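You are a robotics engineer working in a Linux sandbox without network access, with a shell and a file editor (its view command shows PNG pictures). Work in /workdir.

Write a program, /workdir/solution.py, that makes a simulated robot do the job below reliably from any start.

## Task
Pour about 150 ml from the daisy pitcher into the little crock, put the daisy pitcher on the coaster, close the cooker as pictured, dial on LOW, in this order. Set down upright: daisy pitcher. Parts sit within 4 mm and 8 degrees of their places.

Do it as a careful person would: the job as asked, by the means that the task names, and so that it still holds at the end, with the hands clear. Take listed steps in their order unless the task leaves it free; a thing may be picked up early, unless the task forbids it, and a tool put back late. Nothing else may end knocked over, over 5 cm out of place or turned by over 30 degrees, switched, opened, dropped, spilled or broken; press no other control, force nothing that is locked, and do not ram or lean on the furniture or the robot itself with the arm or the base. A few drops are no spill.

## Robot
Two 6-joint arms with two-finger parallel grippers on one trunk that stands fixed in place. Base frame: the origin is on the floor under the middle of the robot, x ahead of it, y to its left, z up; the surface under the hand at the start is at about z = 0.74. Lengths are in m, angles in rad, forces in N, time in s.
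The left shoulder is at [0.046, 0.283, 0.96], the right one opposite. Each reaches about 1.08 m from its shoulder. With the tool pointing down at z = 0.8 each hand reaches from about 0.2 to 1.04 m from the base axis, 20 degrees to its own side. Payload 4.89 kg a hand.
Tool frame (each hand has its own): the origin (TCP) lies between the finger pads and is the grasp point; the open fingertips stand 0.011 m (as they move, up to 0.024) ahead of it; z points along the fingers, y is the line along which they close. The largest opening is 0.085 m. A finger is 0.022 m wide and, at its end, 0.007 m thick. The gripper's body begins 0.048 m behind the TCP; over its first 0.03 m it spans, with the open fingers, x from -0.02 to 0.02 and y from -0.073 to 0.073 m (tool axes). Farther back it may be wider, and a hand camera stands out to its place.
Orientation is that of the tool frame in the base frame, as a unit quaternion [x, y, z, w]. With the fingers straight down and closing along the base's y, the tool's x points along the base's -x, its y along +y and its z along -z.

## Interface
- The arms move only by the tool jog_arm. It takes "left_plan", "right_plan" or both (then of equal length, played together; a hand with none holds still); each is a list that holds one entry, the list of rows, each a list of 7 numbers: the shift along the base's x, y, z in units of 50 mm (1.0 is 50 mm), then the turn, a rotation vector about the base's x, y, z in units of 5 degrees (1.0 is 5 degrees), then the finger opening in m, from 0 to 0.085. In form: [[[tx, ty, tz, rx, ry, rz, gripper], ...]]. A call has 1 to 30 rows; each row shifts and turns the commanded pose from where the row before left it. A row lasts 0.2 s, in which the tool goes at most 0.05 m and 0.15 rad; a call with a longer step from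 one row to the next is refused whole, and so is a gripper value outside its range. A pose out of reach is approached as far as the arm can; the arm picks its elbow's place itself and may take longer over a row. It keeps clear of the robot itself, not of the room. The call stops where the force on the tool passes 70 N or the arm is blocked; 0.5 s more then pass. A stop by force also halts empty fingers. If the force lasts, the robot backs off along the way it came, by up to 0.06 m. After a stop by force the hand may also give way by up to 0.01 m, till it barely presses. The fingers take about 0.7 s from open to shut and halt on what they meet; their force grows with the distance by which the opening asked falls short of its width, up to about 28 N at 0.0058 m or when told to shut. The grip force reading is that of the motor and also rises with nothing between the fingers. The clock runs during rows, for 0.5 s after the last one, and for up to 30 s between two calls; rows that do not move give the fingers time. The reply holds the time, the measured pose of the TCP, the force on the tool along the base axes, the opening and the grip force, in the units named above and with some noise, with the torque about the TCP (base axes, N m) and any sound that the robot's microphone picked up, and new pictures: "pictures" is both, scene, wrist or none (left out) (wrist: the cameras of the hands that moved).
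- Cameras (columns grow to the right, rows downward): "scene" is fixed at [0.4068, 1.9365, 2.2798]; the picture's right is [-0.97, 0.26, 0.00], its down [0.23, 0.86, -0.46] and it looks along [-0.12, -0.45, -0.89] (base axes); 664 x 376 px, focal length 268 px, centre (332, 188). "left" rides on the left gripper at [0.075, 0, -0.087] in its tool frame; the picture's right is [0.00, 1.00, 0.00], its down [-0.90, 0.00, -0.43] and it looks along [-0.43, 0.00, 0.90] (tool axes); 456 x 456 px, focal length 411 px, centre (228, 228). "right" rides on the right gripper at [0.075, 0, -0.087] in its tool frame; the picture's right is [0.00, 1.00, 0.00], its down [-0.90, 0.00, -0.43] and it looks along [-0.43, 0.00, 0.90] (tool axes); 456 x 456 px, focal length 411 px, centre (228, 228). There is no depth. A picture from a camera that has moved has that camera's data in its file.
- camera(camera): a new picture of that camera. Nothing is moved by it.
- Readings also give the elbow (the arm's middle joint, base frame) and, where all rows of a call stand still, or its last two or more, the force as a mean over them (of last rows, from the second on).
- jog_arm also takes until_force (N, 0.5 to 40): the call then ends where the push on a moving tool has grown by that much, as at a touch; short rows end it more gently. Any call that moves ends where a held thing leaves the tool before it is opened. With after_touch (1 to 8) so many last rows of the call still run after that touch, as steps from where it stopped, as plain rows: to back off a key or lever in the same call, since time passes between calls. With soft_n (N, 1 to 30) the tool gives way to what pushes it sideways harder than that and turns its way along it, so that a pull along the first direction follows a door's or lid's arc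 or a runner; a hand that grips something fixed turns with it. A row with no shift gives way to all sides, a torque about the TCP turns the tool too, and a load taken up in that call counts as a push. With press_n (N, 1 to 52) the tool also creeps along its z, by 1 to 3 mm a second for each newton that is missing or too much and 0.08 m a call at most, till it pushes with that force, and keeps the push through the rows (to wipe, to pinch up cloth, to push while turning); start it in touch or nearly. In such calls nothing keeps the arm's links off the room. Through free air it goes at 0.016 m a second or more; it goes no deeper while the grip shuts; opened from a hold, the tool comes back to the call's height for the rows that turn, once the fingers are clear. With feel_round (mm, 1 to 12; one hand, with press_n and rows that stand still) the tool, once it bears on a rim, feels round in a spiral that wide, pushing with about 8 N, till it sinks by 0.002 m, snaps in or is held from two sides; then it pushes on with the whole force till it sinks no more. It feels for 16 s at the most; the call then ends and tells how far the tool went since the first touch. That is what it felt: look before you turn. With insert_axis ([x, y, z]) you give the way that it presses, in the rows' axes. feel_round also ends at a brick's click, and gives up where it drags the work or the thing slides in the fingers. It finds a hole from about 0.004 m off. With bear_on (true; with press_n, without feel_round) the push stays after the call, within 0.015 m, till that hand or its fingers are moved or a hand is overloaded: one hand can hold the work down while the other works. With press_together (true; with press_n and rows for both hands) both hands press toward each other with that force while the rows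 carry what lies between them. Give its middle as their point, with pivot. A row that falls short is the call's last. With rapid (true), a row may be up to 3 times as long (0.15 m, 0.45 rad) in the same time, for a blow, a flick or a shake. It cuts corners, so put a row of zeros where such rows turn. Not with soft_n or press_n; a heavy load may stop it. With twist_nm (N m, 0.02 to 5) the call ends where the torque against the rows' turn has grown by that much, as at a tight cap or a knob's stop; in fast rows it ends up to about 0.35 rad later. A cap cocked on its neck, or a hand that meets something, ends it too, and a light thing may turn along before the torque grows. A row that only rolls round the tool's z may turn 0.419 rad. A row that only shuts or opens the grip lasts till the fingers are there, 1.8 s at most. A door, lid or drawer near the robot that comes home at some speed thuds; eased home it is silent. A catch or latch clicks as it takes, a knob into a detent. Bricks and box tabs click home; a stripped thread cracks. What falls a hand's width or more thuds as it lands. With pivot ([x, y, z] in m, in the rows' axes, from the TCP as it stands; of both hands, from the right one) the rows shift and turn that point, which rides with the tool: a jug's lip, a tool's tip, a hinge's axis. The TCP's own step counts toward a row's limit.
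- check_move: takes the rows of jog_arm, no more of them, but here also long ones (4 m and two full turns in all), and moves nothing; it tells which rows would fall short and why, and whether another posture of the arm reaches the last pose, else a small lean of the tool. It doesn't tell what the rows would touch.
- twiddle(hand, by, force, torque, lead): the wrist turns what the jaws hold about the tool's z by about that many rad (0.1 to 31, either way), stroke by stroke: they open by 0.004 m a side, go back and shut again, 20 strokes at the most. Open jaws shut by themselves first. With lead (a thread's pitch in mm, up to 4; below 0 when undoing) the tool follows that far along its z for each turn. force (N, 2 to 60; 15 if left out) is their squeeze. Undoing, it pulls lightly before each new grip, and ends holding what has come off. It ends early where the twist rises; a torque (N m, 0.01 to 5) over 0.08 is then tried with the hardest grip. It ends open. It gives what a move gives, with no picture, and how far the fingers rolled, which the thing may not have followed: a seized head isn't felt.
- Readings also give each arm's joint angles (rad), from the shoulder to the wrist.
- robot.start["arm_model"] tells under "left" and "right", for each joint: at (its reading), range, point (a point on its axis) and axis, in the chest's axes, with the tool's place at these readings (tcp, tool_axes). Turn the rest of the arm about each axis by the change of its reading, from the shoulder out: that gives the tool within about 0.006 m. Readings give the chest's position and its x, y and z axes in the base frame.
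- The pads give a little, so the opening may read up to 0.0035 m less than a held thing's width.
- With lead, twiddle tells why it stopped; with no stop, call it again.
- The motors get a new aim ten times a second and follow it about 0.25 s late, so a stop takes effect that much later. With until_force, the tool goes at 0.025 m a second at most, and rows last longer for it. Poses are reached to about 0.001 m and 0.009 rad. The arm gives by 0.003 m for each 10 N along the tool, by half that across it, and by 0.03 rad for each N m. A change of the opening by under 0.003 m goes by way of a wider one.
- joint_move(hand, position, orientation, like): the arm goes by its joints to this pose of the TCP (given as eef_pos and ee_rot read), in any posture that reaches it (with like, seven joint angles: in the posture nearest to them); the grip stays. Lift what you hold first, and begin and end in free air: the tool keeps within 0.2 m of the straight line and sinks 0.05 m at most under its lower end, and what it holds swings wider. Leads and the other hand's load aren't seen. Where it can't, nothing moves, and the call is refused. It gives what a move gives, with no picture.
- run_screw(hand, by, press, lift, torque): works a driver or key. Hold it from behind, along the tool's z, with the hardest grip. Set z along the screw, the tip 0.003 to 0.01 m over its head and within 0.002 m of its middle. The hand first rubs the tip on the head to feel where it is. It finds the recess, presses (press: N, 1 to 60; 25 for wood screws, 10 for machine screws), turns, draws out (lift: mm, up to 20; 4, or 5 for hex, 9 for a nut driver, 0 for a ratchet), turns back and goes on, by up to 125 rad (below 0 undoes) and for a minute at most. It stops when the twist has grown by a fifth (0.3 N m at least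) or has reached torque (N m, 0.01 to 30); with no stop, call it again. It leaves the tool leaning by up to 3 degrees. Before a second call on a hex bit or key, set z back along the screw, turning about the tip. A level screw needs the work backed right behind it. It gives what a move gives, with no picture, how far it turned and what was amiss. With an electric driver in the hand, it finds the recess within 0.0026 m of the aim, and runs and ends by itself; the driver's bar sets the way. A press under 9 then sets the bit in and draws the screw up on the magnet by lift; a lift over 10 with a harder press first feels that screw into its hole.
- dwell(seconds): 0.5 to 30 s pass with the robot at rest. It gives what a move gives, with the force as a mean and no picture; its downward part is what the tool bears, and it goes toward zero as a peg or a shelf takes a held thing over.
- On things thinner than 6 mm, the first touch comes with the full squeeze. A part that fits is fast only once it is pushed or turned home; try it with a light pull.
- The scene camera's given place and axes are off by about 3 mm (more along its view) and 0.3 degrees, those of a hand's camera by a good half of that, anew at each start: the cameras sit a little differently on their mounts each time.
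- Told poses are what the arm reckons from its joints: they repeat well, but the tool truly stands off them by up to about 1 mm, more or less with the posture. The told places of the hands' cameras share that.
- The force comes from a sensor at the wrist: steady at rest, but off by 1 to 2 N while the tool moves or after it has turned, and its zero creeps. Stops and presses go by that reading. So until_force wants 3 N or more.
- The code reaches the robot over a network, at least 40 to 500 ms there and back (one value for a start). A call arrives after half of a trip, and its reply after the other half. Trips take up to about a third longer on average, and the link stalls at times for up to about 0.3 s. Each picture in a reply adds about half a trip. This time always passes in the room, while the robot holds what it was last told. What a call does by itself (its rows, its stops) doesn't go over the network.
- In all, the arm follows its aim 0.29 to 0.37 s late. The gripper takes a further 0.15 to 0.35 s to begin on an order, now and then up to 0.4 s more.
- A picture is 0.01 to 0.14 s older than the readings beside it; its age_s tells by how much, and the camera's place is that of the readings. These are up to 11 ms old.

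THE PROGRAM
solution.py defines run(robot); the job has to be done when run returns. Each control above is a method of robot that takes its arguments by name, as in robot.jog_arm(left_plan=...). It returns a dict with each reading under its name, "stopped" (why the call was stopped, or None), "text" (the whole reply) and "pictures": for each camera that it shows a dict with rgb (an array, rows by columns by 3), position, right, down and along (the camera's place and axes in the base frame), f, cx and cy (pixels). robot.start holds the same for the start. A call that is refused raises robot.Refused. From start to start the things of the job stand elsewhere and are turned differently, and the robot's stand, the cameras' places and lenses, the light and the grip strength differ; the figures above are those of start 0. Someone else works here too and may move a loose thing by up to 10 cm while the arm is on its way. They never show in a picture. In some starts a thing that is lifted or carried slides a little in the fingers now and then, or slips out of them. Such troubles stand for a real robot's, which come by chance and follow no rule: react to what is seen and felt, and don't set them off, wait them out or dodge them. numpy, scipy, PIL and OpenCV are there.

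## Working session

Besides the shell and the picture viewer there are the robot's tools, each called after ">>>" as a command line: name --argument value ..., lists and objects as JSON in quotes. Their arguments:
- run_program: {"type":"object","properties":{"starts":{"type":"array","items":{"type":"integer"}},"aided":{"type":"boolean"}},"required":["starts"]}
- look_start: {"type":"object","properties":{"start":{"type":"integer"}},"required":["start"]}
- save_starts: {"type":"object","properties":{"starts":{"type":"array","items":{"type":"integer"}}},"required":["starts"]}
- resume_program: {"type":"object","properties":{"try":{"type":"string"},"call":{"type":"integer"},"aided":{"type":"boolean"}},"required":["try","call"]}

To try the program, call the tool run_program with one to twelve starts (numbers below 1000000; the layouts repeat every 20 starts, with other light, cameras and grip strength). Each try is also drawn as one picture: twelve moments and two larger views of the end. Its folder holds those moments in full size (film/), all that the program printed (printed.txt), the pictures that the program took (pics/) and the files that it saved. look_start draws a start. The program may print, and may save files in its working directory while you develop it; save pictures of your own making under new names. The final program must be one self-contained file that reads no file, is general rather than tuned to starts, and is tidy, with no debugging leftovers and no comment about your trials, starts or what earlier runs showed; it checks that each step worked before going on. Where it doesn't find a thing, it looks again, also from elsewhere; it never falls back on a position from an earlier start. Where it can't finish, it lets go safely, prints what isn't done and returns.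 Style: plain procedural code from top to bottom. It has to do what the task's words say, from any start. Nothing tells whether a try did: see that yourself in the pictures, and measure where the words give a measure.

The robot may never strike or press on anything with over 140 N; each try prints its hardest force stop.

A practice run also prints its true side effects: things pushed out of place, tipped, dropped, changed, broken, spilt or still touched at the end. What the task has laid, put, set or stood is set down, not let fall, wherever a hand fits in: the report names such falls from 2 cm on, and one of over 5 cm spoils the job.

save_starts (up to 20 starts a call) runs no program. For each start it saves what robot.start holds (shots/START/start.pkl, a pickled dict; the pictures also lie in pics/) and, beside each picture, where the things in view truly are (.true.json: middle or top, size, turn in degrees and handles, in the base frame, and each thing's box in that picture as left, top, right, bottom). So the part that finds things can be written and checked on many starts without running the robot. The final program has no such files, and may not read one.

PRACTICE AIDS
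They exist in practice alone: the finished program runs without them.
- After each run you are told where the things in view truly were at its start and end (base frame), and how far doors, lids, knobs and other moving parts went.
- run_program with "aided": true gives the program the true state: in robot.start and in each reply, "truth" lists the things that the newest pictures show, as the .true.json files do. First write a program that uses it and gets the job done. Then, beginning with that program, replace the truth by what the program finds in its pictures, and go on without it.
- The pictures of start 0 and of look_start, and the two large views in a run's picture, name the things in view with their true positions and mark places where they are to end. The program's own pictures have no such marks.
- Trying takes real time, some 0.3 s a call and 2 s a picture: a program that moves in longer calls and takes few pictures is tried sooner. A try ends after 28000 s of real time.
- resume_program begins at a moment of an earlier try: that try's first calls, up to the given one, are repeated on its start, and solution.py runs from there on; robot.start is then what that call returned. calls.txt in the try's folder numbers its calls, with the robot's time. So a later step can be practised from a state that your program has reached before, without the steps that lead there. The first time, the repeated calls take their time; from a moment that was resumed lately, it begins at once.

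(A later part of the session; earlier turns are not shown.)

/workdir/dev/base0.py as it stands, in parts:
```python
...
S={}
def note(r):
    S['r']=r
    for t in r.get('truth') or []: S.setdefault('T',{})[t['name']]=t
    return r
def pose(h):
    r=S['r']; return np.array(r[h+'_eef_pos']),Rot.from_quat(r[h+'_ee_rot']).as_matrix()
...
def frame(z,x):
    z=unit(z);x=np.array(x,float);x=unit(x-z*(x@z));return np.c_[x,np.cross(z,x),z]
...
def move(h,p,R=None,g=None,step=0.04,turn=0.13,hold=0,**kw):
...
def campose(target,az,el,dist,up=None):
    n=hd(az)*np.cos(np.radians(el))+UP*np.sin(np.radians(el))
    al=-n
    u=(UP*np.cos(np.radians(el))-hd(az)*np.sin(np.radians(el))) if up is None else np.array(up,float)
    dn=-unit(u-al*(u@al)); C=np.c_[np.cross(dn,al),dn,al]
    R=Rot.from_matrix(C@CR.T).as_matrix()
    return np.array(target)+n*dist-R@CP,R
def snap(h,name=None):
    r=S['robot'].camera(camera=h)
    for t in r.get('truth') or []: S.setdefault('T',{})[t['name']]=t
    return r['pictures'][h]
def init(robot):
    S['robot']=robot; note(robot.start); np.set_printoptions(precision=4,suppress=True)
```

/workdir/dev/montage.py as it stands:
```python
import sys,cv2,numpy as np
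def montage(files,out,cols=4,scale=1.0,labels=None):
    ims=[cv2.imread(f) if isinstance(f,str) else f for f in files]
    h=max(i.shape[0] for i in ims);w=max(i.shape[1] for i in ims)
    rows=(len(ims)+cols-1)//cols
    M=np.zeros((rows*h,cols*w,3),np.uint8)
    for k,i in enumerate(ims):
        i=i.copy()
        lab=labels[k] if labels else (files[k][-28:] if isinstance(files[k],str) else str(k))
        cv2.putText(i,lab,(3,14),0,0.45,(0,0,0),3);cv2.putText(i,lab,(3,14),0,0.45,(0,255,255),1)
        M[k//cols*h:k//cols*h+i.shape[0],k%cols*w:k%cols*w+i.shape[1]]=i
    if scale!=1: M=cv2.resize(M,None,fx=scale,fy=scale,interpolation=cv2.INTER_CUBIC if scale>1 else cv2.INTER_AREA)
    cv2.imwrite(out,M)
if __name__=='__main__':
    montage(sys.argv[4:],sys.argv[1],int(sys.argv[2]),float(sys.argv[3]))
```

```bash
cd /workdir; cat > dev/show.py <<'E'
import glob,cv2,sys,os
sys.path.insert(0,os.path.dirname(__file__))
from montage import montage
# usage: show.py run cam slice cols scale [flip] 
run=sys.argv[1]
run=sorted(glob.glob('/workdir/runs/*'))[-1] if run=='last' else sorted(glob.glob(f'/workdir/runs/{run}*'))[-1]
cam=sys.argv[2]
f=sorted(x for x in glob.glob(run+'/pics/*.png') if (cam=='w' and 'scene' not in x) or cam in os.path.basename(x))
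sel=sys.argv[3]
if ':' in sel: f=eval('f['+sel+']')
else: f=[x for x in f if int(os.path.basename(x).split('_')[0]) in eval('['+sel+']')]
ims=[cv2.imread(x) for x in f]
if len(sys.argv)>6 and sys.argv[6]=='f': ims=[i[::-1,::-1] for i in ims]
montage(ims,'/workdir/view/a.png',int(sys.argv[4]),float(sys.argv[5]),[os.path.basename(x)[:-4] for x in f])
print(run,len(f))
E
python3 dev/show.py last left 1: 3 1.2 f; cat runs/003*/printed.txt | cut -c1-200
```

```text
/workdir/runs/003_start3 10
right t 2.6 at [ 0.4001 -0.449   1.2006] err [0.1 1.  0.6] 0.26 F [-0.3, 0.8, 0.3] T [-0.12, -0.04, 0.02] w 0.0852 0.1 []
left t 5.9 at [0.7937 0.1803 1.0358] err [-62.7  24.7  36.6] 9.79 F [0.3, 3.3, 1.9] T [-0.57, -0.01, 0.17] w 0.0852 0.1 []
left t 7.7 at [0.7977 0.1776 1.0242] err [-46.3  33.6 105. ] 8.57 F [-0.1, 3.8, 1.4] T [-0.62, -0.05, 0.16] w 0.0852 0.0 []
left t 10.1 at [0.8012 0.2099 0.9336] err [-0.6 -0.3  0.5] 0.26 F [-1.6, 3.6, -0.7] T [-0.53, -0.25, -0.04] w 0.0852 0.0 []
left t 12.4 at [0.7723 0.2448 0.8658] err [0.2 0.3 0. ] 0.25 F [-1.2, 3.3, -2.1] T [-0.42, -0.29, -0.16] w 0.0852 0.1 []
left t 14.4 at [0.6719 0.2038 0.8964] err [-0.3 -0.3  0.3] 0.11 F [-1.3, 3.3, -3.4] T [-0.5, -0.42, -0.2] w 0.0852 0.0 []
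left t 16.1 at [0.7004 0.1692 0.8806] err [ 0.1  0.2 -0.6] 0.39 F [-1.2, 2.7, -3.5] T [-0.43, -0.43, -0.17] w 0.0852 0.0 []
left t 18.1 at [0.6366 0.2316 0.8812] err [-0. -1. -0.] 0.56 F [-1.4, 2.9, -3.5] T [-0.42, -0.45, -0.2] w 0.0852 0.1 []
left t 19.6 at [0.5763 0.1731 0.8814] err [-0.2  0.6  0.2] 0.48 F [-1.6, 2.9, -3.7] T [-0.47, -0.47, -0.15] w 0.0852 0.0 []
left t 22.1 at [0.7173 0.1598 0.9147] err [ 0.8  0.  -0.4] 0.49 F [-1.7, 4.0, -1.0] T [-0.57, -0.28, -0.09] w 0.0852 0.1 []
left t 24.9 at [0.766  0.1098 0.9098] err [-1.   0.5 -0.4] 0.24 F [0.3, 4.8, 1.1] T [-0.74, 0.0, 0.24] w 0.0852 0.3 []
left t 26.8 at [0.7658 0.1097 0.9916] err [ -0.2  -0.1 -18.2] 0.25 F [0.2, 4.6, 1.6] T [-0.74, -0.02, 0.23] w 0.0852 0.2 []
left t 30.3 at [0.3357 0.0823 0.9203] err [-1.4  0.4  0.5] 0.33 F [-1.2, 6.0, -1.9] T [-0.89, -0.2, -0.08] w 0.0852 0.1 []
left t 32.0 at [0.3409 0.0742 0.8579] err [0.9 0.3 0.3] 0.64 F [-2.0, 5.7, -2.1] T [-0.74, -0.3, -0.04] w 0.0852 0.1 []
clock: 35.2
left_eef_pos: [0.3408, 0.0745, 0.8577]
left_ee_rot: [0.521, 0.746, -0.24, 0.339]
left_force: [-2.1, 5.6, -1.8]
left_mean force: [-1.92, 5.63, -1.84]
left_torque: [-0.67, -0.29, -0.03]
left_grip_width: 0.0852
left_finger_force: 0.0
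left_joint angles: [0.169, 0.354, 0.0, 2.759, 3.63, 0.852, -0.853]
left_elbow: [0.204, 0.3881, 1.3589]
right_eef_pos: [0.3999, -0.4493, 1.2004]
right_ee_rot: [0.0, 1.0, 0.0, 0.0]
right_force: [0.2, 0.3, 0.2]
right_mean force: [0.33, 0.28, 0.03]
right_torque: [-0.01, 0.04, 0.01]
right_grip_width: 0.0852
right_finger_force: 0.0
right_joint angles: [-0.49, -0.405, 0.0, 1.738, 1.333, 1.571, -0.49]
right_elbow: [-0.084, -0.335, 1.3511]
chest position: [-0.0, 0.0002, 0.96]
chest axes: [[1.0, 0.0, 0.0], [0.0, 1.0, 0.0], [0.0, 0.0, 1.0]]
```

View /workdir/view/a.png

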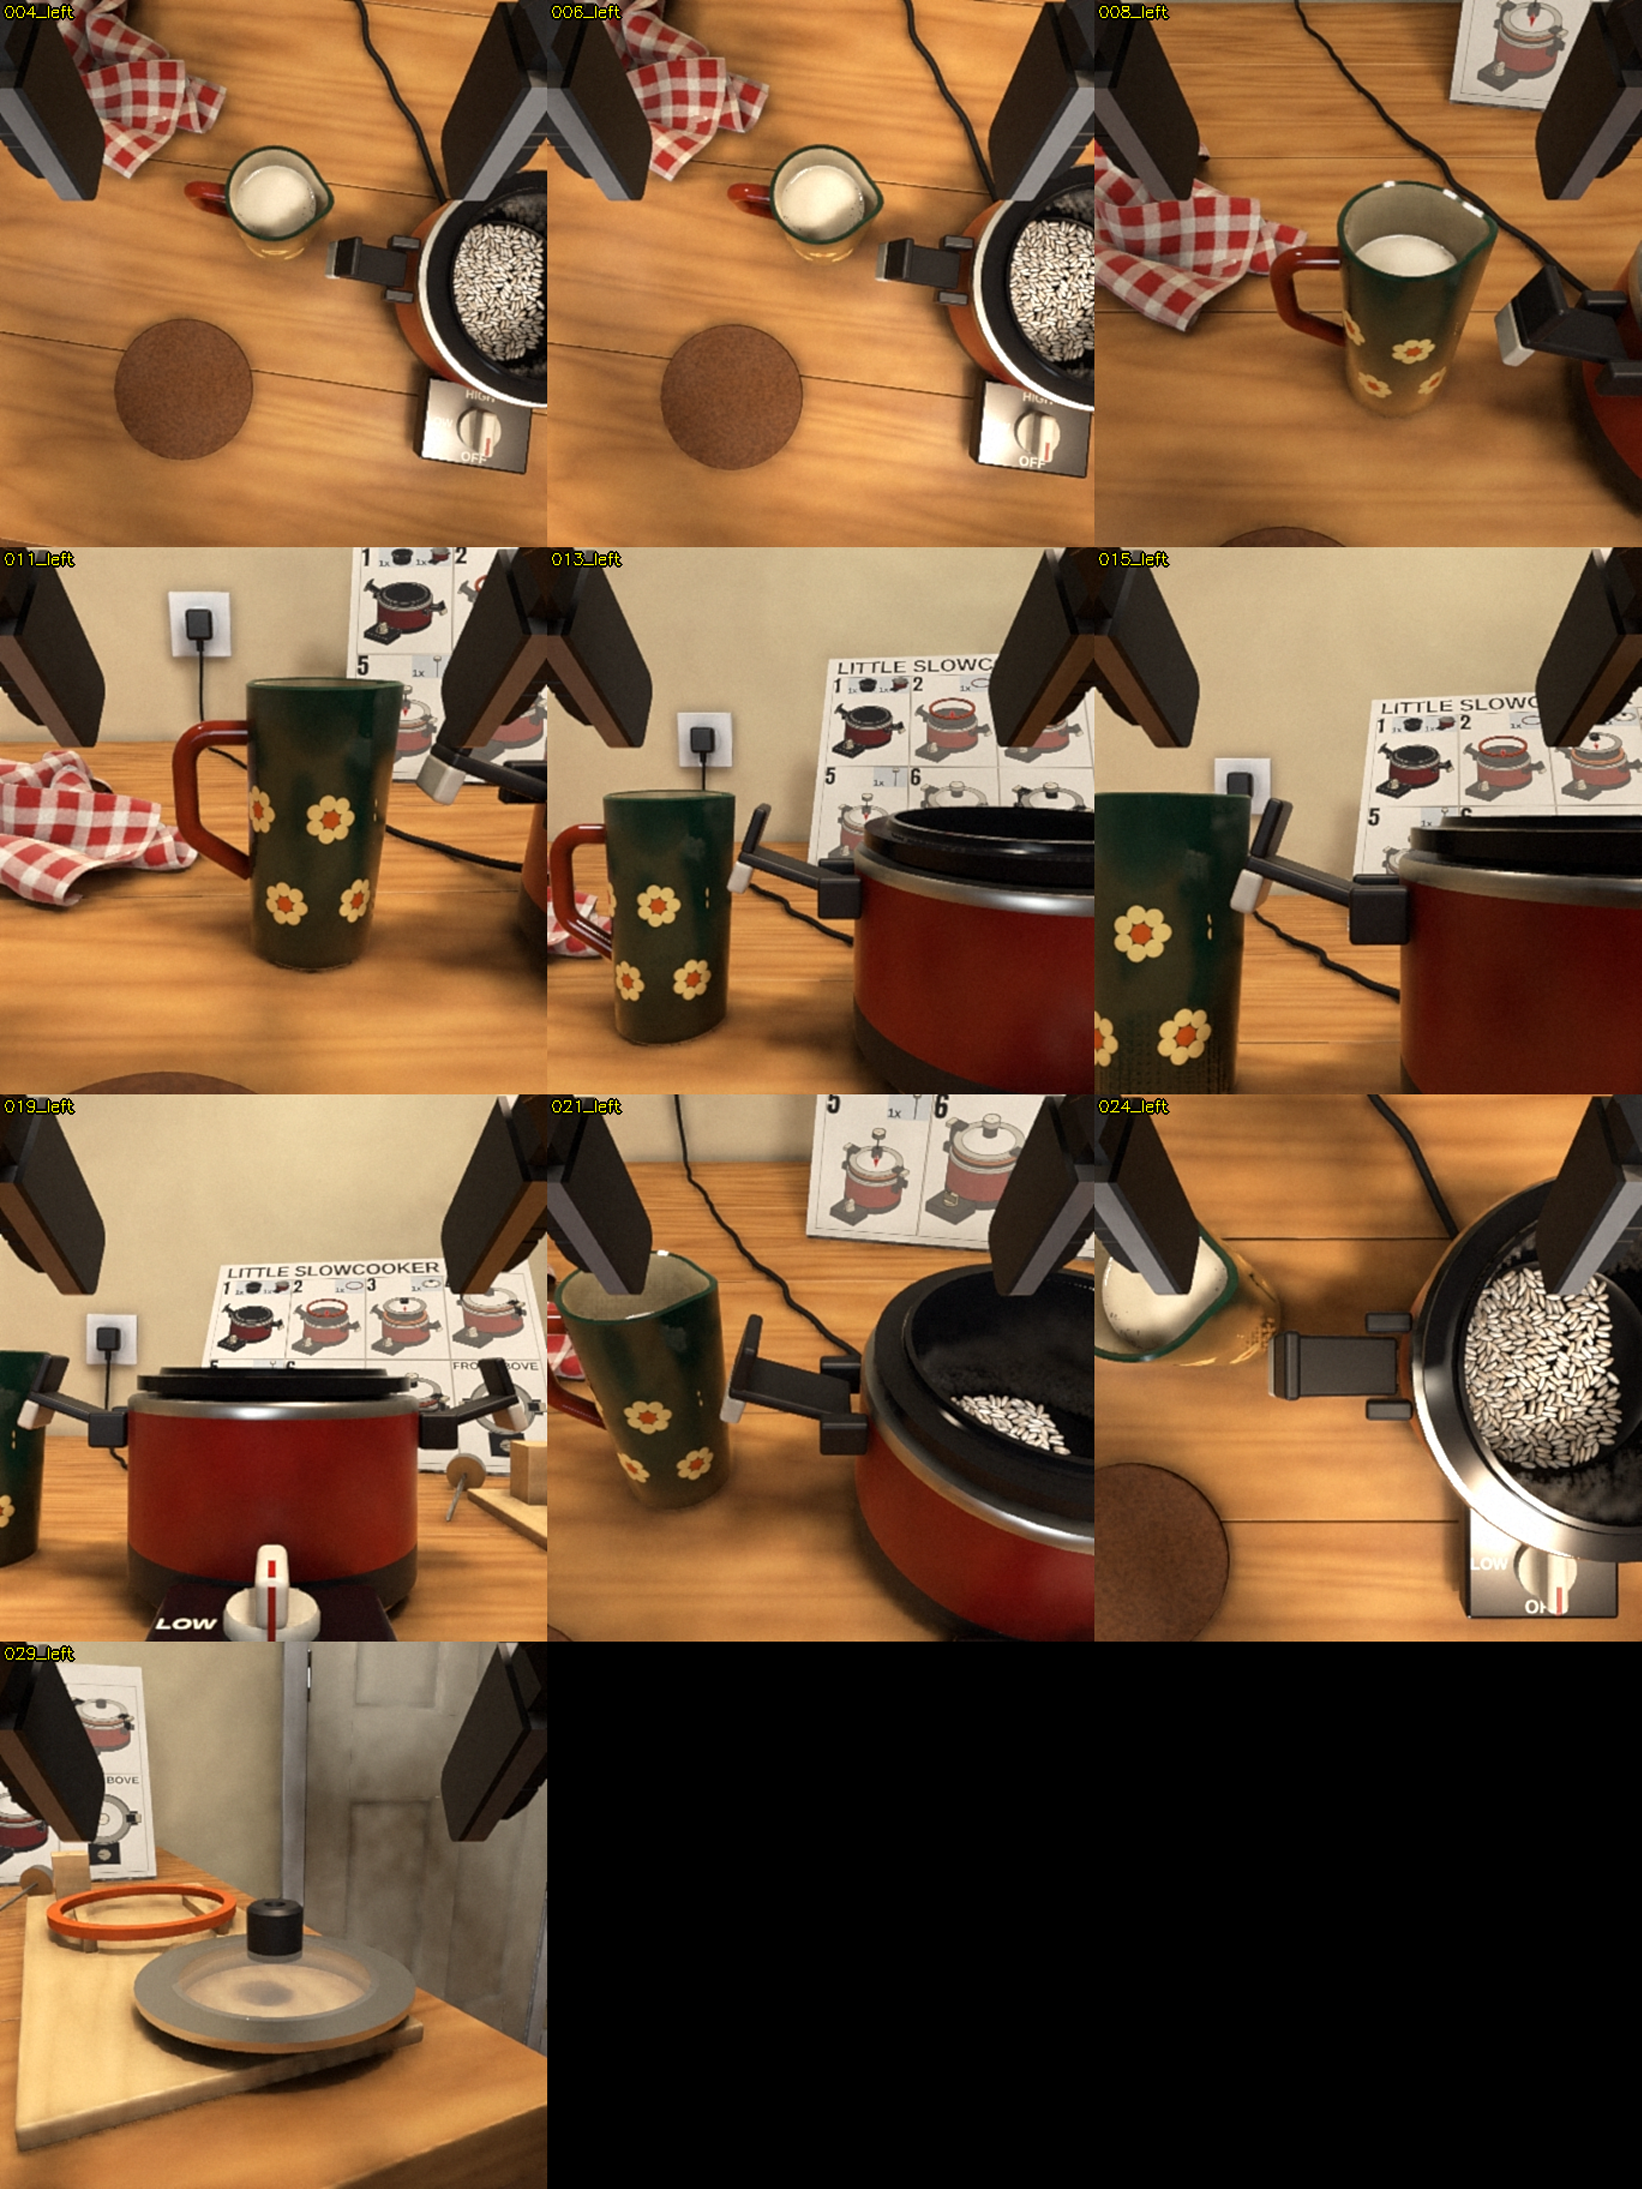

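```bash
cd /workdir; cat > dev/util.py <<'E'
import json,cv2,numpy as np,glob,pickle
def load(f):
    d=json.load(open(f[:-4]+'.json')); d['rgb']=cv2.imread(f)[:,:,::-1].copy(); return d
def proj(p,X):
    d=np.asarray(X)-np.array(p['position']); z=d@np.array(p['along'])
    return np.stack([p['cx']+p['f']*(d@np.array(p['right']))/z-.5,p['cy']+p['f']*(d@np.array(p['down']))/z-.5],-1)
def hd(a): return np.array([np.cos(np.radians(a)),np.sin(np.radians(a)),0.])
UP=np.array([0,0,1.])
def rect(p,o,u,v,ur,vr,res=0.15,grid=10,gamma=1):
    a=np.arange(ur[0],ur[1],res);b=np.arange(vr[1],vr[0],-res)
    X=np.array(o)+(a[None,:,None]*np.array(u)+b[:,None,None]*np.array(v))/1000
    m=proj(p,X).astype(np.float32)
    im=cv2.remap(p['rgb'][:,:,::-1],m[...,0],m[...,1],cv2.INTER_CUBIC)
    im=(255*(im/255.)**gamma).astype(np.uint8)
    ov=im.copy()
    for x in range(int(np.ceil(ur[0]/grid))*grid,int(ur[1]),grid):
        c=int(round((x-ur[0])/res));cv2.line(ov,(c,0),(c,9999),(255,255,0),1)
    for y in range(int(np.ceil(vr[0]/grid))*grid,int(vr[1]),grid):
        c=int(round((vr[1]-y)/res));cv2.line(ov,(0,c),(9999,c),(255,255,0),1)
    im=cv2.addWeighted(im,.65,ov,.35,0)
    for x in range(int(np.ceil(ur[0]/grid))*grid,int(ur[1]),grid):
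        cv2.putText(im,str(x),(int((x-ur[0])/res)+1,10),0,.35,(0,255,0),1)
    for y in range(int(np.ceil(vr[0]/grid))*grid,int(vr[1]),grid):
        cv2.putText(im,str(y),(0,int((vr[1]-y)/res)-1),0,.35,(0,255,0),1)
    return im
def truth(s):
    T={}
    for c in('scene','left','right'):
        for t in json.load(open(f'/workdir/shots/{s}/pics/000_{c}.true.json'))['things']: T[t['name']]=t
    return T
E
python3 - <<'E'
import sys;sys.path.insert(0,'dev')
from util import *;from montage import montage
R='runs/003_start3/pics/';R2='runs/002_start3/pics/'
c=[0.682,0.067,0]
pc=np.array([0.835,0.177,0])
ims=[rect(load(R+'015_left.png'),c,hd(45),UP,(40,130),(800,880),gamma=.55),
rect(load(R+'011_left.png'),pc,hd(-137),UP,(-70,70),(730,870),res=.25,gamma=.7),
rect(load(R+'006_left.png'),pc+UP*.86,hd(-137),hd(-47),(-50,55),(-40,40),res=.175),
rect(load(R+'029_left.png'),[.38,-.036,0],hd(20),UP,(-75,75),(730,830),res=.25),
rect(load(R2+'034_right.png'),[.679,-.149,.75],hd(19)*.99+UP*.139,hd(109),(-70,70),(-30,30),res=.235),
rect(load(R2+'029_right.png'),[.38,-.036,.8],hd(0),hd(90),(-30,30),(-25,25),res=.1,grid=5,gamma=.6),
]
montage(ims,'view/a.png',3,1,['']*6)
E
```

```text
(no output)
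```

View /workdir/view/a.png

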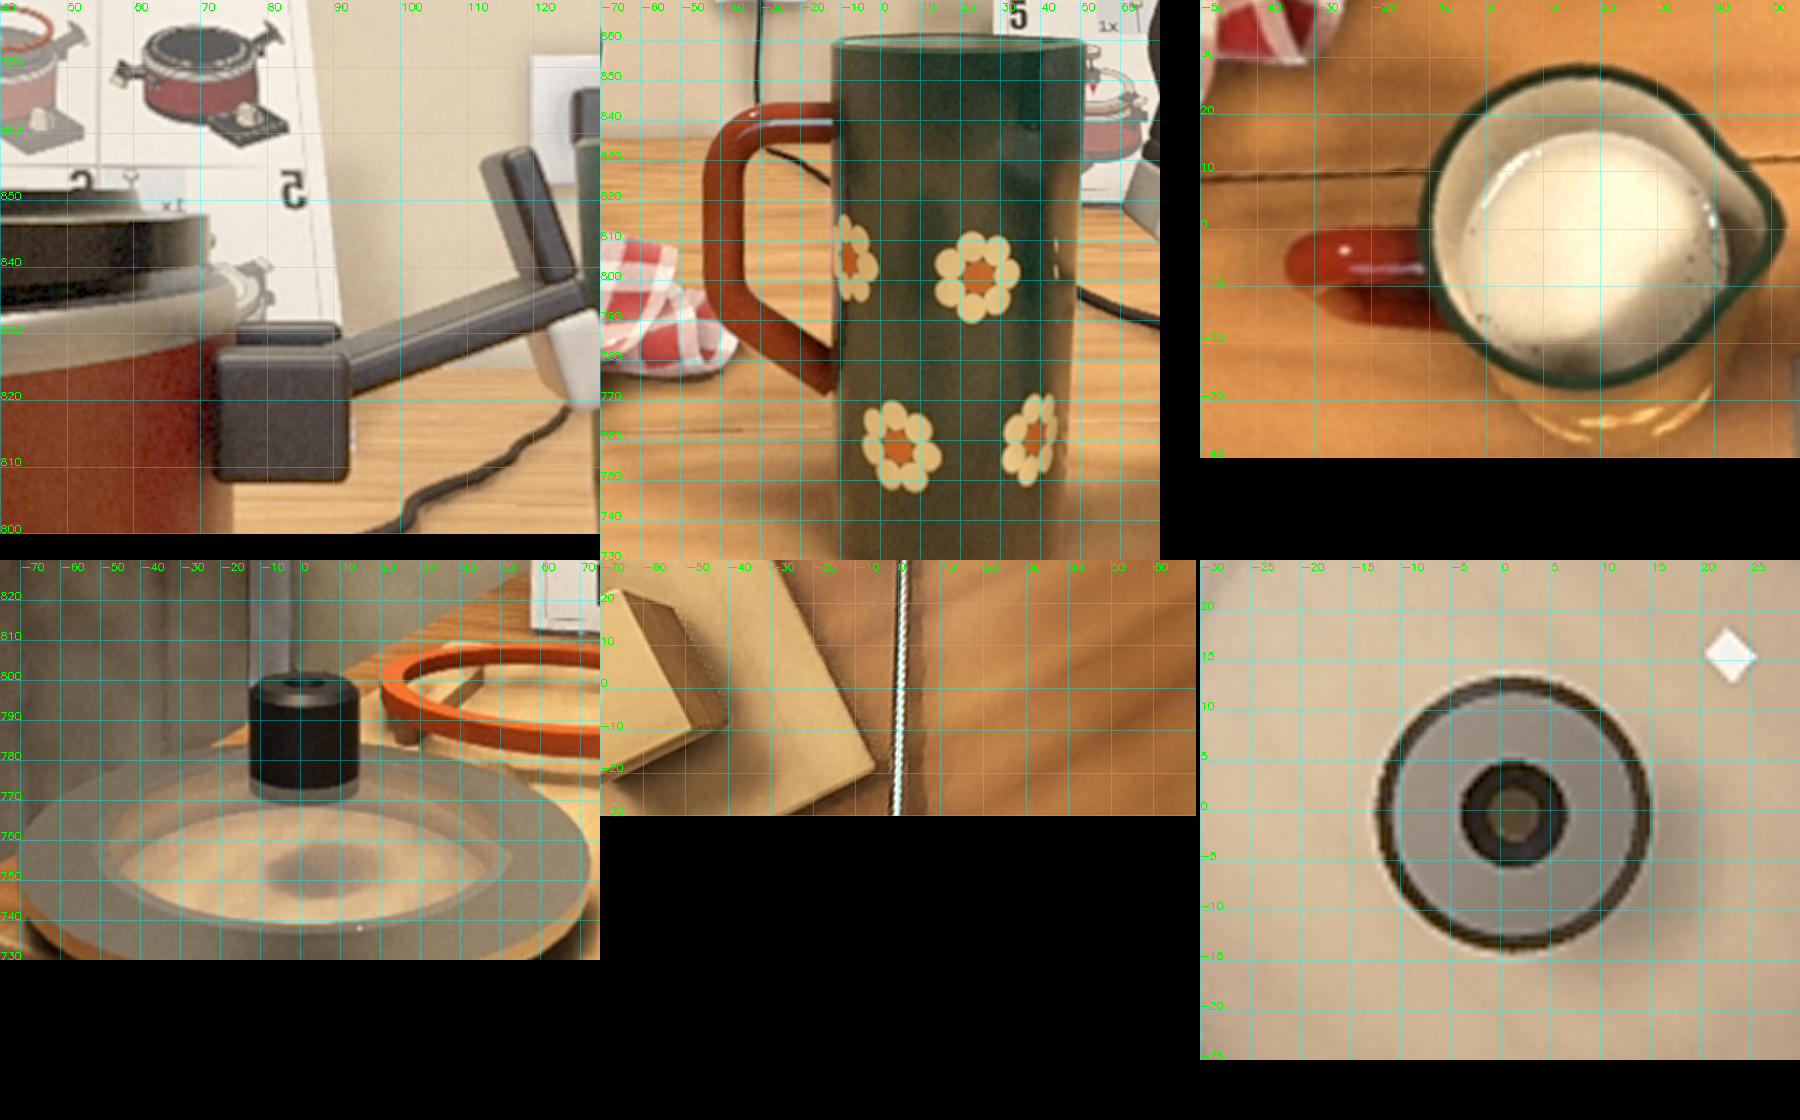

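```bash
cd /workdir
cat dev/base0.py > solution.py; cat >> solution.py <<'E'
def run(robot):
    init(robot); T=S['T']
    h='right'
    P=np.array([.6,-.1,1.0]);R=frame(-UP+hd(30)*.2,hd(150))
    move(h,P,R)
    def row(*v,n=1,**kw):
        r=note(robot.jog_arm(right_plan=[[[*[x/50 for x in v[:3]],*[x/5 for x in v[3:]],0.085]]*n],**kw))
        p,Q=pose(h);print(v,n,r['clock'],np.round((p-P)*1000,1),np.round(np.degrees(Rot.from_matrix(Q@R.T).as_rotvec()),2),r['right_force'],r.get('right_mean force'))
    row(0,0,0,0,0,0);row(0,0,0,0,0,0,n=5)
    for i in range(5): row(.3,0,0,0,0,0)
    for i in range(5): row(-.3,0,0,0,0,0)
    for i in range(3): row(0,1,0,0,0,0)
    for i in range(3): row(0,-1,0,0,0,0)
    for i in range(4): row(0,0,0,0,0.2,0)
    for i in range(4): row(0,0,0,0,-0.2,0)
    row(0,0,20,0,0,0);row(0,0,-20,0,0,0);row(0,0,20,0,0,0);row(0,0,-20,0,0,0)
    for i in range(6): r=robot.dwell(seconds=3); print(r['clock'],r['right_mean force'],r['left_mean force'])
    for g in (.058,.034,.009,0):
        move(h,P,R,g=g,hold=3); snap(h)
E
```

```text
(no output)
```

>>> run_program --starts '[3]' --aided true

```text
start 3: the program ran to its end; ended at 68 s after 45 calls; force stops 0; side effects: none; picture: runs/004_start3/film.png
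truly, at the start (base frame, m): daisy pitcher middle [0.835, 0.177, 0.8], turned -137.0 degrees; little crock middle [0.682, 0.067, 0.811], turned -135.0 degrees; coaster top [0.764, 0.304, 0.746], turned 45.0 degrees; little slow cooker middle [0.662, 0.087, 0.788], turned -135.0 degrees; lid seal middle [0.518, -0.126, 0.764], turned -135.0 degrees; little cooker lid middle [0.38, -0.036, 0.775], turned -53.0 degrees; dial thermometer middle [0.679, -0.149, 0.75], turned 19.0 degrees; right lid clip middle [0.604, -0.011, 0.833], turned to 70.0 degrees (shut 0.0, open 70.0); drying board middle [0.493, -0.101, 0.767], turned -135.0 degrees; slow cooker leaflet middle [0.865, -0.283, 0.873], turned -145.0 degrees
truly, at the end (base frame, m): daisy pitcher middle [0.835, 0.177, 0.8], turned -137.0 degrees; little crock middle [0.682, 0.067, 0.811], turned -135.0 degrees; coaster top [0.764, 0.304, 0.746], turned 45.0 degrees; little slow cooker middle [0.662, 0.087, 0.788], turned -135.0 degrees; lid seal middle [0.518, -0.126, 0.764], turned -135.0 degrees; little cooker lid middle [0.38, -0.036, 0.775], turned -53.0 degrees; dial thermometer middle [0.679, -0.149, 0.75], turned 19.0 degrees; right lid clip middle [0.604, -0.011, 0.833], turned to 70.0 degrees (shut 0.0, open 70.0); drying board middle [0.493, -0.101, 0.767], turned -135.0 degrees; little cooker dial middle [0.61, 0.139, 0.777], turned to 0.0 degrees (shut 0.0, open 180.0); left lid clip middle [0.76, 0.145, 0.833], turned to 70.0 degrees (shut 0.0, open 70.0); slow cooker leaflet middle [0.865, -0.283, 0.873], turned -145.0 degrees
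truly, parts that move: right lid clip turns from 0 (shut) to 70 (open) degrees: 70 at the start, 70 to 70 on the way, 70 at the end; little cooker dial turns from 0 (shut) to 180 (open) degrees: 0 at the start, 0 to 0 on the way, 0 at the end; left lid clip turns from 0 (shut) to 70 (open) degrees: 70 at the start, 70 to 70 on the way, 70 at the end
15 -0.07] [-0.1, 1.6, 0.7] None
(-0.3, 0, 0, 0, 0, 0) 1 15.1 [1.  0.1 0.3] [-0.15 -0.15 -0.07] [-0.2, 1.7, 0.8] None
(-0.3, 0, 0, 0, 0, 0) 1 16.2 [1.  0.1 0.3] [-0.15 -0.15 -0.07] [-0.1, 1.5, 0.6] None
(0, 1, 0, 0, 0, 0) 1 17.4 [0.3 0.9 0.2] [-0.15 -0.15 -0.07] [0.0, 1.5, 1.1] None
(0, 1, 0, 0, 0, 0) 1 18.5 [0.4 2.4 0.3] [-0.15 -0.15 -0.07] [0.4, 1.4, 0.7] None
(0, 1, 0, 0, 0, 0) 1 19.7 [-0.1  2.8  0.1] [-0.15 -0.15 -0.07] [0.1, 1.2, 0.8] None
(0, -1, 0, 0, 0, 0) 1 20.8 [0.4 2.1 0.2] [-0.15 -0.15 -0.07] [0.0, 1.5, 0.7] None
(0, -1, 0, 0, 0, 0) 1 21.9 [0.4 0.7 0. ] [-0.15 -0.15 -0.07] [-0.3, 1.8, 1.0] None
(0, -1, 0, 0, 0, 0) 1 23.1 [0.4 0.8 0.1] [-0.15 -0.15 -0.07] [-0.4, 1.9, 1.1] None
(0, 0, 0, 0, 0.2, 0) 1 24.2 [ 0.1 -0.7  0.1] [ 0.3   0.2  -0.01] [-0.2, 2.1, 0.6] None
(0, 0, 0, 0, 0.2, 0) 1 25.3 [ 0.2 -0.7  0.3] [-0.09  0.55  0.  ] [-0.3, 1.7, 1.2] None
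(0, 0, 0, 0, 0.2, 0) 1 26.4 [ 0.2 -0.7  0.2] [-0.09  0.55  0.  ] [0.1, 1.6, 0.8] None
(0, 0, 0, 0, 0.2, 0) 1 27.6 [ 0.2 -0.7  0.2] [-0.09  0.55  0.  ] [0.1, 1.8, 0.9] None
(0, 0, 0, 0, -0.2, 0) 1 28.7 [ 0.2 -0.7  0.2] [-0.09  0.55  0.  ] [-0.2, 1.9, 1.1] None
(0, 0, 0, 0, -0.2, 0) 1 29.9 [ 0.2 -0.7  0.2] [-0.09  0.55  0.  ] [-0.1, 1.6, 1.1] None
(0, 0, 0, 0, -0.2, 0) 1 31.0 [ 0.2 -0.7  0.2] [-0.09  0.55  0.  ] [0.1, 1.5, 0.7] None
(0, 0, 0, 0, -0.2, 0) 1 32.1 [ 0.6 -0.4  0.1] [ 0.3   0.2  -0.01] [0.3, 1.9, 1.1] None
(0, 0, 20, 0, 0, 0) 1 33.3 [ 0.8 -0.2 19.7] [ 0.16  0.12 -0.03] [0.1, 1.9, 0.2] None
(0, 0, -20, 0, 0, 0) 1 34.4 [ 0.9  0.  -0.3] [ 0.19  0.23 -0.02] [-0.1, 2.3, 1.1] None
(0, 0, 20, 0, 0, 0) 1 35.5 [ 0.6 -0.1 19.6] [ 0.16  0.12 -0.03] [-0.6, 1.8, 0.2] None
(0, 0, -20, 0, 0, 0) 1 36.7 [ 0.7 -0.3  0.3] [ 0.19  0.23 -0.02] [-0.2, 2.2, 0.7] None
40.4 [0.32, 2.27, 1.09] [0.39, 0.79, -0.47]
44.2 [0.26, 2.12, 1.2] [0.11, 0.63, -0.52]
48.0 [0.09, 2.2, 1.04] [0.09, 0.46, -0.42]
51.7 [-0.12, 2.18, 0.9] [-0.24, 0.33, -0.09]
55.5 [-0.23, 2.1, 0.97] [-0.36, 0.43, 0.02]
59.3 [-0.15, 2.06, 1.17] [-0.74, 0.61, -0.1]
right t 61.0 at [ 0.5998 -0.0995  0.9993] err [-0.2  0.5 -0.7] 0.14 F [0.2, 2.1, 1.4] T [-0.29, 0.04, -0.05] w 0.0585 0.0 []
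right t 63.1 at [ 0.5992 -0.1     1.0002] err [-0.8  0.   0.2] 0.14 F [0.1, 1.9, 1.0] T [-0.27, 0.02, -0.03] w 0.0345 0.0 []
right t 65.3 at [ 0.6006 -0.1003  1.0002] err [ 0.6 -0.3  0.2] 0.14 F [-0.6, 2.0, 0.7] T [-0.28, -0.09, -0.04] w 0.0084 0.1 []
right t 67.4 at [ 0.6001 -0.0996  1.0003] err [0.1 0.4 0.3] 0.14 F [-0.1, 1.6, 1.0] T [-0.23, -0.01, -0.02] w 0.0 25.0 []
```

```bash
cd /workdir; head -22 runs/004*/printed.txt; python3 dev/show.py last right 0: 5 0.8
```

```text
right t 1.8 at [ 0.5999 -0.0996  1.0004] err [-0.1  0.4  0.4] 0.24 F [-0.5, 1.1, 1.0] T [-0.15, -0.08, -0.03] w 0.0852 0.1 []
(0, 0, 0, 0, 0, 0) 1 3.0 [0.  0.4 0.2] [-0.15 -0.15 -0.07] [-0.7, 1.5, 1.3] [-0.48, 1.38, 1.17]
(0, 0, 0, 0, 0, 0) 5 4.9 [0.  0.4 0.2] [-0.15 -0.15 -0.07] [-0.8, 1.3, 1.3] [-0.61, 1.36, 1.12]
(0.3, 0, 0, 0, 0, 0) 1 6.1 [0.  0.4 0.2] [-0.15 -0.15 -0.07] [-0.4, 1.4, 0.9] None
(0.3, 0, 0, 0, 0, 0) 1 7.2 [1.2 0.  0.3] [-0.15 -0.15 -0.07] [-0.3, 1.8, 0.8] None
(0.3, 0, 0, 0, 0, 0) 1 8.3 [1.  0.1 0.4] [-0.15 -0.15 -0.07] [-0.3, 1.4, 0.6] None
(0.3, 0, 0, 0, 0, 0) 1 9.4 [1.  0.1 0.3] [-0.15 -0.15 -0.07] [0.4, 1.4, 0.6] None
(0.3, 0, 0, 0, 0, 0) 1 10.6 [1.  0.1 0.3] [-0.15 -0.15 -0.07] [-0.2, 1.5, 0.7] None
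(-0.3, 0, 0, 0, 0, 0) 1 11.7 [1.  0.1 0.3] [-0.15 -0.15 -0.07] [0.1, 1.7, 0.6] None
(-0.3, 0, 0, 0, 0, 0) 1 12.8 [1.  0.1 0.3] [-0.15 -0.15 -0.07] [0.0, 1.8, 0.6] None
(-0.3, 0, 0, 0, 0, 0) 1 14.0 [1.  0.1 0.3] [-0.15 -0.15 -0.07] [-0.1, 1.6, 0.7] None
(-0.3, 0, 0, 0, 0, 0) 1 15.1 [1.  0.1 0.3] [-0.15 -0.15 -0.07] [-0.2, 1.7, 0.8] None
(-0.3, 0, 0, 0, 0, 0) 1 16.2 [1.  0.1 0.3] [-0.15 -0.15 -0.07] [-0.1, 1.5, 0.6] None
(0, 1, 0, 0, 0, 0) 1 17.4 [0.3 0.9 0.2] [-0.15 -0.15 -0.07] [0.0, 1.5, 1.1] None
(0, 1, 0, 0, 0, 0) 1 18.5 [0.4 2.4 0.3] [-0.15 -0.15 -0.07] [0.4, 1.4, 0.7] None
(0, 1, 0, 0, 0, 0) 1 19.7 [-0.1  2.8  0.1] [-0.15 -0.15 -0.07] [0.1, 1.2, 0.8] None
(0, -1, 0, 0, 0, 0) 1 20.8 [0.4 2.1 0.2] [-0.15 -0.15 -0.07] [0.0, 1.5, 0.7] None
(0, -1, 0, 0, 0, 0) 1 21.9 [0.4 0.7 0. ] [-0.15 -0.15 -0.07] [-0.3, 1.8, 1.0] None
(0, -1, 0, 0, 0, 0) 1 23.1 [0.4 0.8 0.1] [-0.15 -0.15 -0.07] [-0.4, 1.9, 1.1] None
(0, 0, 0, 0, 0.2, 0) 1 24.2 [ 0.1 -0.7  0.1] [ 0.3   0.2  -0.01] [-0.2, 2.1, 0.6] None
(0, 0, 0, 0, 0.2, 0) 1 25.3 [ 0.2 -0.7  0.3] [-0.09  0.55  0.  ] [-0.3, 1.7, 1.2] None
(0, 0, 0, 0, 0.2, 0) 1 26.4 [ 0.2 -0.7  0.2] [-0.09  0.55  0.  ] [0.1, 1.6, 0.8] None
/workdir/runs/004_start3 5
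```

View /workdir/view/a.png

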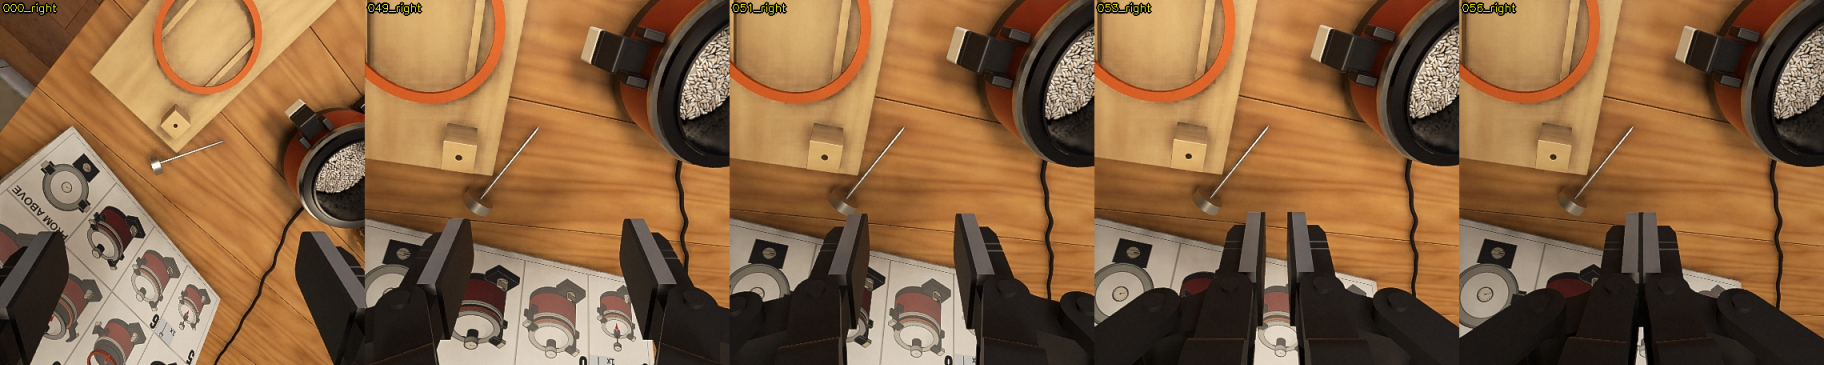

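```bash
cd /workdir; mkdir -p parts; cat > parts/10_geom.py <<'E'
# ---------------------------------------------------------------- geometry

def unit(v):
    v = np.asarray(v, float)
    return v / np.maximum(np.linalg.norm(v, axis=-1, keepdims=True), 1e-12)


def heading(degrees):
    """Level unit vectors at these bearings."""
    a = np.radians(degrees)
    return np.stack([np.cos(a), np.sin(a), np.zeros_like(a)], -1)


def bearing(v):
    return float(np.degrees(np.arctan2(v[1], v[0])))


def wrap(degrees):
    return (degrees + 180.0) % 360.0 - 180.0


def angle_between(a, b):
    return float(np.degrees(np.arccos(np.clip(unit(a) @ unit(b), -1, 1))))


def at_height(point, z):
    return np.array([point[0], point[1], z], float)


def level_gap(a, b):
    return float(np.hypot(a[0] - b[0], a[1] - b[1]))


def frame(origin, z, x):
    """A 4 x 4 pose with this z axis, and its x axis as near to x as can be."""
    z = unit(z)
    x = unit(x - z * np.dot(x, z))
    pose = np.eye(4)
    pose[:3] = np.column_stack([x, np.cross(z, x), z, origin])
    return pose


def shifted(pose, shift):
    pose = pose.copy()
    pose[:3, 3] += shift
    return pose


def turned(pose, axis, degrees, about):
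    """The pose turned round an axis through the point `about`."""
    turn = np.eye(4)
    turn[:3, :3] = Rotation.from_rotvec(unit(axis) * np.radians(degrees)).as_matrix()
    turn[:3, 3] = about - turn[:3, :3] @ about
    return turn @ pose


def apply(pose, points):
    return np.asarray(points, float) @ pose[:3, :3].T + pose[:3, 3]


def difference(a, b):
    """The shift and the rotation vector that lead from pose a to pose b."""
    return b[:3, 3] - a[:3, 3], Rotation.from_matrix(b[:3, :3] @ a[:3, :3].T).as_rotvec()


def line(a, b, step=0.04, turn=0.12, ease=False):
    """Poses on the straight way from a (left out) to b."""
    shift, spin = difference(a, b)
    rows = max(np.linalg.norm(shift) / step, np.linalg.norm(spin) / turn)
    count = max(1, int(np.ceil(rows * (1.5 if ease else 1.0))))
    part = np.arange(1, count + 1) / count
    if ease:
        part = part * part * (3 - 2 * part)
    poses = np.tile(a, (count, 1, 1))
    poses[:, :3, 3] += part[:, None] * shift
    poses[:, :3, :3] = Rotation.from_rotvec(part[:, None] * spin).as_matrix() @ a[:3, :3]
    return list(poses)


def tool_pose(point, side, lean=0.0, ahead=0.0):
    """The tool pointing down with its camera toward the bearing `side`, its fingers
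    swung that way by `lean` degrees, and `point` lying `ahead` of the TCP."""
    s, c = np.sin(np.radians(lean)), np.cos(np.radians(lean))
    z = s * heading(side) - c * UP
    return frame(point - ahead * z, z, c * heading(side) + s * UP)


def fingertip(opening):
    """How far the fingertips stand ahead of the TCP at this opening."""
    return np.sqrt(0.05715 ** 2 - (opening / 2 - 0.005) ** 2) - 0.0328


E
cat > parts/20_arm.py <<'E'
# ---------------------------------------------------------------- arm model

def arm_points(hand, joints):
    """Shoulder, elbow, three wrist points and the tool pose for rows of six joint angles."""
    q = np.atleast_2d(joints).T[:, :, None]
    s = SIDE[hand]
    out = heading(np.degrees(s * q[0, :, 0]))
    across = np.cross(UP, out)
    shoulder = state["shoulder"][hand] + 0 * out
    elbow = shoulder + UPPER_ARM * (np.sin(q[1]) * out + np.cos(q[1]) * UP)
    wrist1 = elbow + FOREARM * (np.sin(q[1] + q[2]) * out + np.cos(q[1] + q[2]) * UP)
    wrist2 = wrist1 + s * WRIST_ACROSS * across
    dip = q[1] + q[2] - q[3]
    link = np.cos(dip) * out - np.sin(dip) * UP
    wrist3 = wrist2 + WRIST_LINK * link
    z = -np.sin(q[4]) * np.cross(link, across) + s * np.cos(q[4]) * across
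    x = -np.cos(q[5]) * link - s * np.sin(q[5]) * np.cross(z, link)
    tool = np.tile(np.eye(4), (len(z), 1, 1))
    tool[:, :3] = np.stack([x, np.cross(z, x), z, wrist3 + WRIST_TO_TCP * z], -1)
    return shoulder, elbow, wrist1, wrist2, wrist3, tool


def solve_joints(hand, poses):
    """Elbow-up joint angles for tool poses, and how far (rad) each stays from the arm's limits."""
    poses = np.reshape(poses, (-1, 4, 4))
    s = SIDE[hand]
    x, z = poses[:, :3, 0], poses[:, :3, 2]
    wrist = poses[:, :3, 3] - WRIST_TO_TCP * z - state["shoulder"][hand]
    spread = np.maximum(np.hypot(wrist[:, 0], wrist[:, 1]), WRIST_ACROSS)
    swing = np.arctan2(wrist[:, 1], wrist[:, 0]) - np.arcsin(s * WRIST_ACROSS / spread)
    out = heading(np.degrees(swing))
    across = np.cross(UP, out)
    sideways = np.sum(z * across, 1)
    link = unit(np.cross(z, across))
    dip = np.arctan2(-link[:, 2], np.sum(link * out, 1))
    wrist1 = wrist - WRIST_LINK * link
    far, high = np.sum(wrist1 * out, 1), wrist1[:, 2]
    bend = (far ** 2 + high ** 2 - UPPER_ARM ** 2 - FOREARM ** 2) / (2 * UPPER_ARM * FOREARM)
    elbow = np.arccos(np.clip(bend, -1, 1))
    lift = np.arctan2(far, high) - np.arctan2(FOREARM * np.sin(elbow), UPPER_ARM + FOREARM * np.cos(elbow))
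    roll = np.arctan2(-s * np.sum(x * np.cross(z, link), 1), -np.sum(x * link, 1))
    joints = np.column_stack([s * swing, lift, elbow, lift + elbow - dip,
                              np.arccos(np.clip(s * sideways, -1, 1)), roll])
    spare = np.minimum(joints - JOINT_LOW, JOINT_HIGH - joints).min(1)
    return joints, np.where(spread < 0.25, -1.0, spare)


def hand_balls(opening):
    """The gripper and its camera as balls (x, y, z, radius) in the tool frame; the pads come first."""
    tip, half = fingertip(opening), opening / 2
    knuckle = np.array([0, 0.053 + 0.1 * opening, -0.063 - 0.25 * opening, 0.012])
    joint = np.array([0.006, half + 0.024, tip - 0.05, 0.01])
    finger = np.array([[0.008, half + 0.0035, tip - 0.003, 0.0038], [0.005, half + 0.007, tip - 0.019, 0.007],
                       [0.003, half + 0.01, tip - 0.036, 0.01], [0.011, half + 0.008, tip - 0.05, 0.009],
                       joint, (joint + knuckle) / 2, knuckle])
    mirrors = np.array([[a, b, 1, 1] for a in (1, -1) for b in (1, -1)])
    body = [[0, 0, -0.092, 0.042], [0, 0, -0.135, 0.042], [0, 0, -0.18, 0.046], [0, 0, -0.242, 0.062],
            [0.082, 0, -0.1, 0.032], [0.055, 0, -0.13, 0.028]]
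    return np.vstack([(finger[:, None] * mirrors).reshape(-1, 4), body])


def arm_balls(hand, joints, opening, load=()):
    """Centres (rows of joints, balls, 3) and radii of balls that cover a hand, its arm and its load."""
    shoulder, elbow, wrist1, wrist2, _, tool = arm_points(hand, joints)
    local = np.vstack([hand_balls(opening), np.reshape(load, (-1, 4))])
    near = np.einsum("nij,bj->nbi", tool[:, :3, :3], local[:, :3]) + tool[:, None, :3, 3]
    links = [wrist2] + [wrist1 + t * (elbow - wrist1) for t in np.linspace(0, 1, 6)]
    links += [elbow + wrist2 - wrist1 + t * (shoulder - elbow) for t in np.linspace(0, 1, 5)]
    radii = np.concatenate([local[:, 3], [0.062] * 2, [0.05] * 4, [0.07] * 6])
    return np.concatenate([near, np.stack(links, 1)], 1), radii


def solid_distance(points, solid):
    """Distance from points to a box (pose, three half sizes) or an upright cylinder (pose, two)."""
    pose, half = solid
    local = np.abs((points - pose[:3, 3]) @ pose[:3, :3])
    if len(half) == 2:
        local = np.stack([np.hypot(local[..., 0], local[..., 1]), local[..., 2]], -1)
    over = local - half
    return np.linalg.norm(np.maximum(over, 0), axis=-1) + np.minimum(over.max(-1), 0)


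E
cat > /tmp/t.py <<'E'
import numpy as np,pickle
from scipy.spatial.transform import Rotation
UP=np.array([0,0,1.]);SIDE={'left':-1,'right':1}
UPPER_ARM,FOREARM,WRIST_ACROSS,WRIST_LINK,WRIST_TO_TCP=.425,.392,.134,.1,.242
JOINT_LOW=np.full(6,-3);JOINT_HIGH=-JOINT_LOW
state={'shoulder':{'left':np.array([.06,.42,.96]),'right':np.array([.06,-.42,.96])}}
exec(open('parts/10_geom.py').read());exec(open('parts/20_arm.py').read())
np.set_printoptions(precision=4,suppress=True)
for h,p,q,j in [('left',[0.3408, 0.0745, 0.8577],[0.521, 0.746, -0.24, 0.339],[0.169, 0.354, 2.759, 3.63, 0.852, -0.853]),('right',[0.3999, -0.4493, 1.2004],[0,1,0,0],[-0.49, -0.405, 1.738, 1.333, 1.571, -0.49])]:
    T=np.eye(4);T[:3,3]=p;T[:3,:3]=Rotation.from_quat(q).as_matrix()
    print(solve_joints(h,T)[0]-j, difference(arm_points(h,j)[-1][0],T))
E
python3 /tmp/t.py
cat dev/base0.py > solution.py; cat >> solution.py <<'E'
def run(robot):
    init(robot); T=S['T']
    P=np.array([.55,-.1,1.0])
    move('right',P,frame(-UP,hd(180)),g=.01,hold=3)
    move('left',*campose(P+UP*.1,90,5,0.36,up=-UP)); snap('left'); print(pose('right'))
    move('right',P,frame(-UP,hd(90)),g=.01,hold=3); snap('left'); print(pose('right'))
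    move('right',P,frame(-UP,hd(90)),g=.085,hold=4); snap('left'); print(pose('right'))
E
```

```text
[[ 0.0006 -0.0005  0.0011 -0.0001  0.0011  0.0007]] (array([-0.0006,  0.0001, -0.0002]), array([0.0009, 0.001 , 0.0004]))
[[ 0.0004  0.0002  0.0013  0.0016 -0.0002  0.0004]] (array([ 0.0002,  0.0001, -0.0006]), array([ 0.0002, -0.0001,  0.    ]))
```

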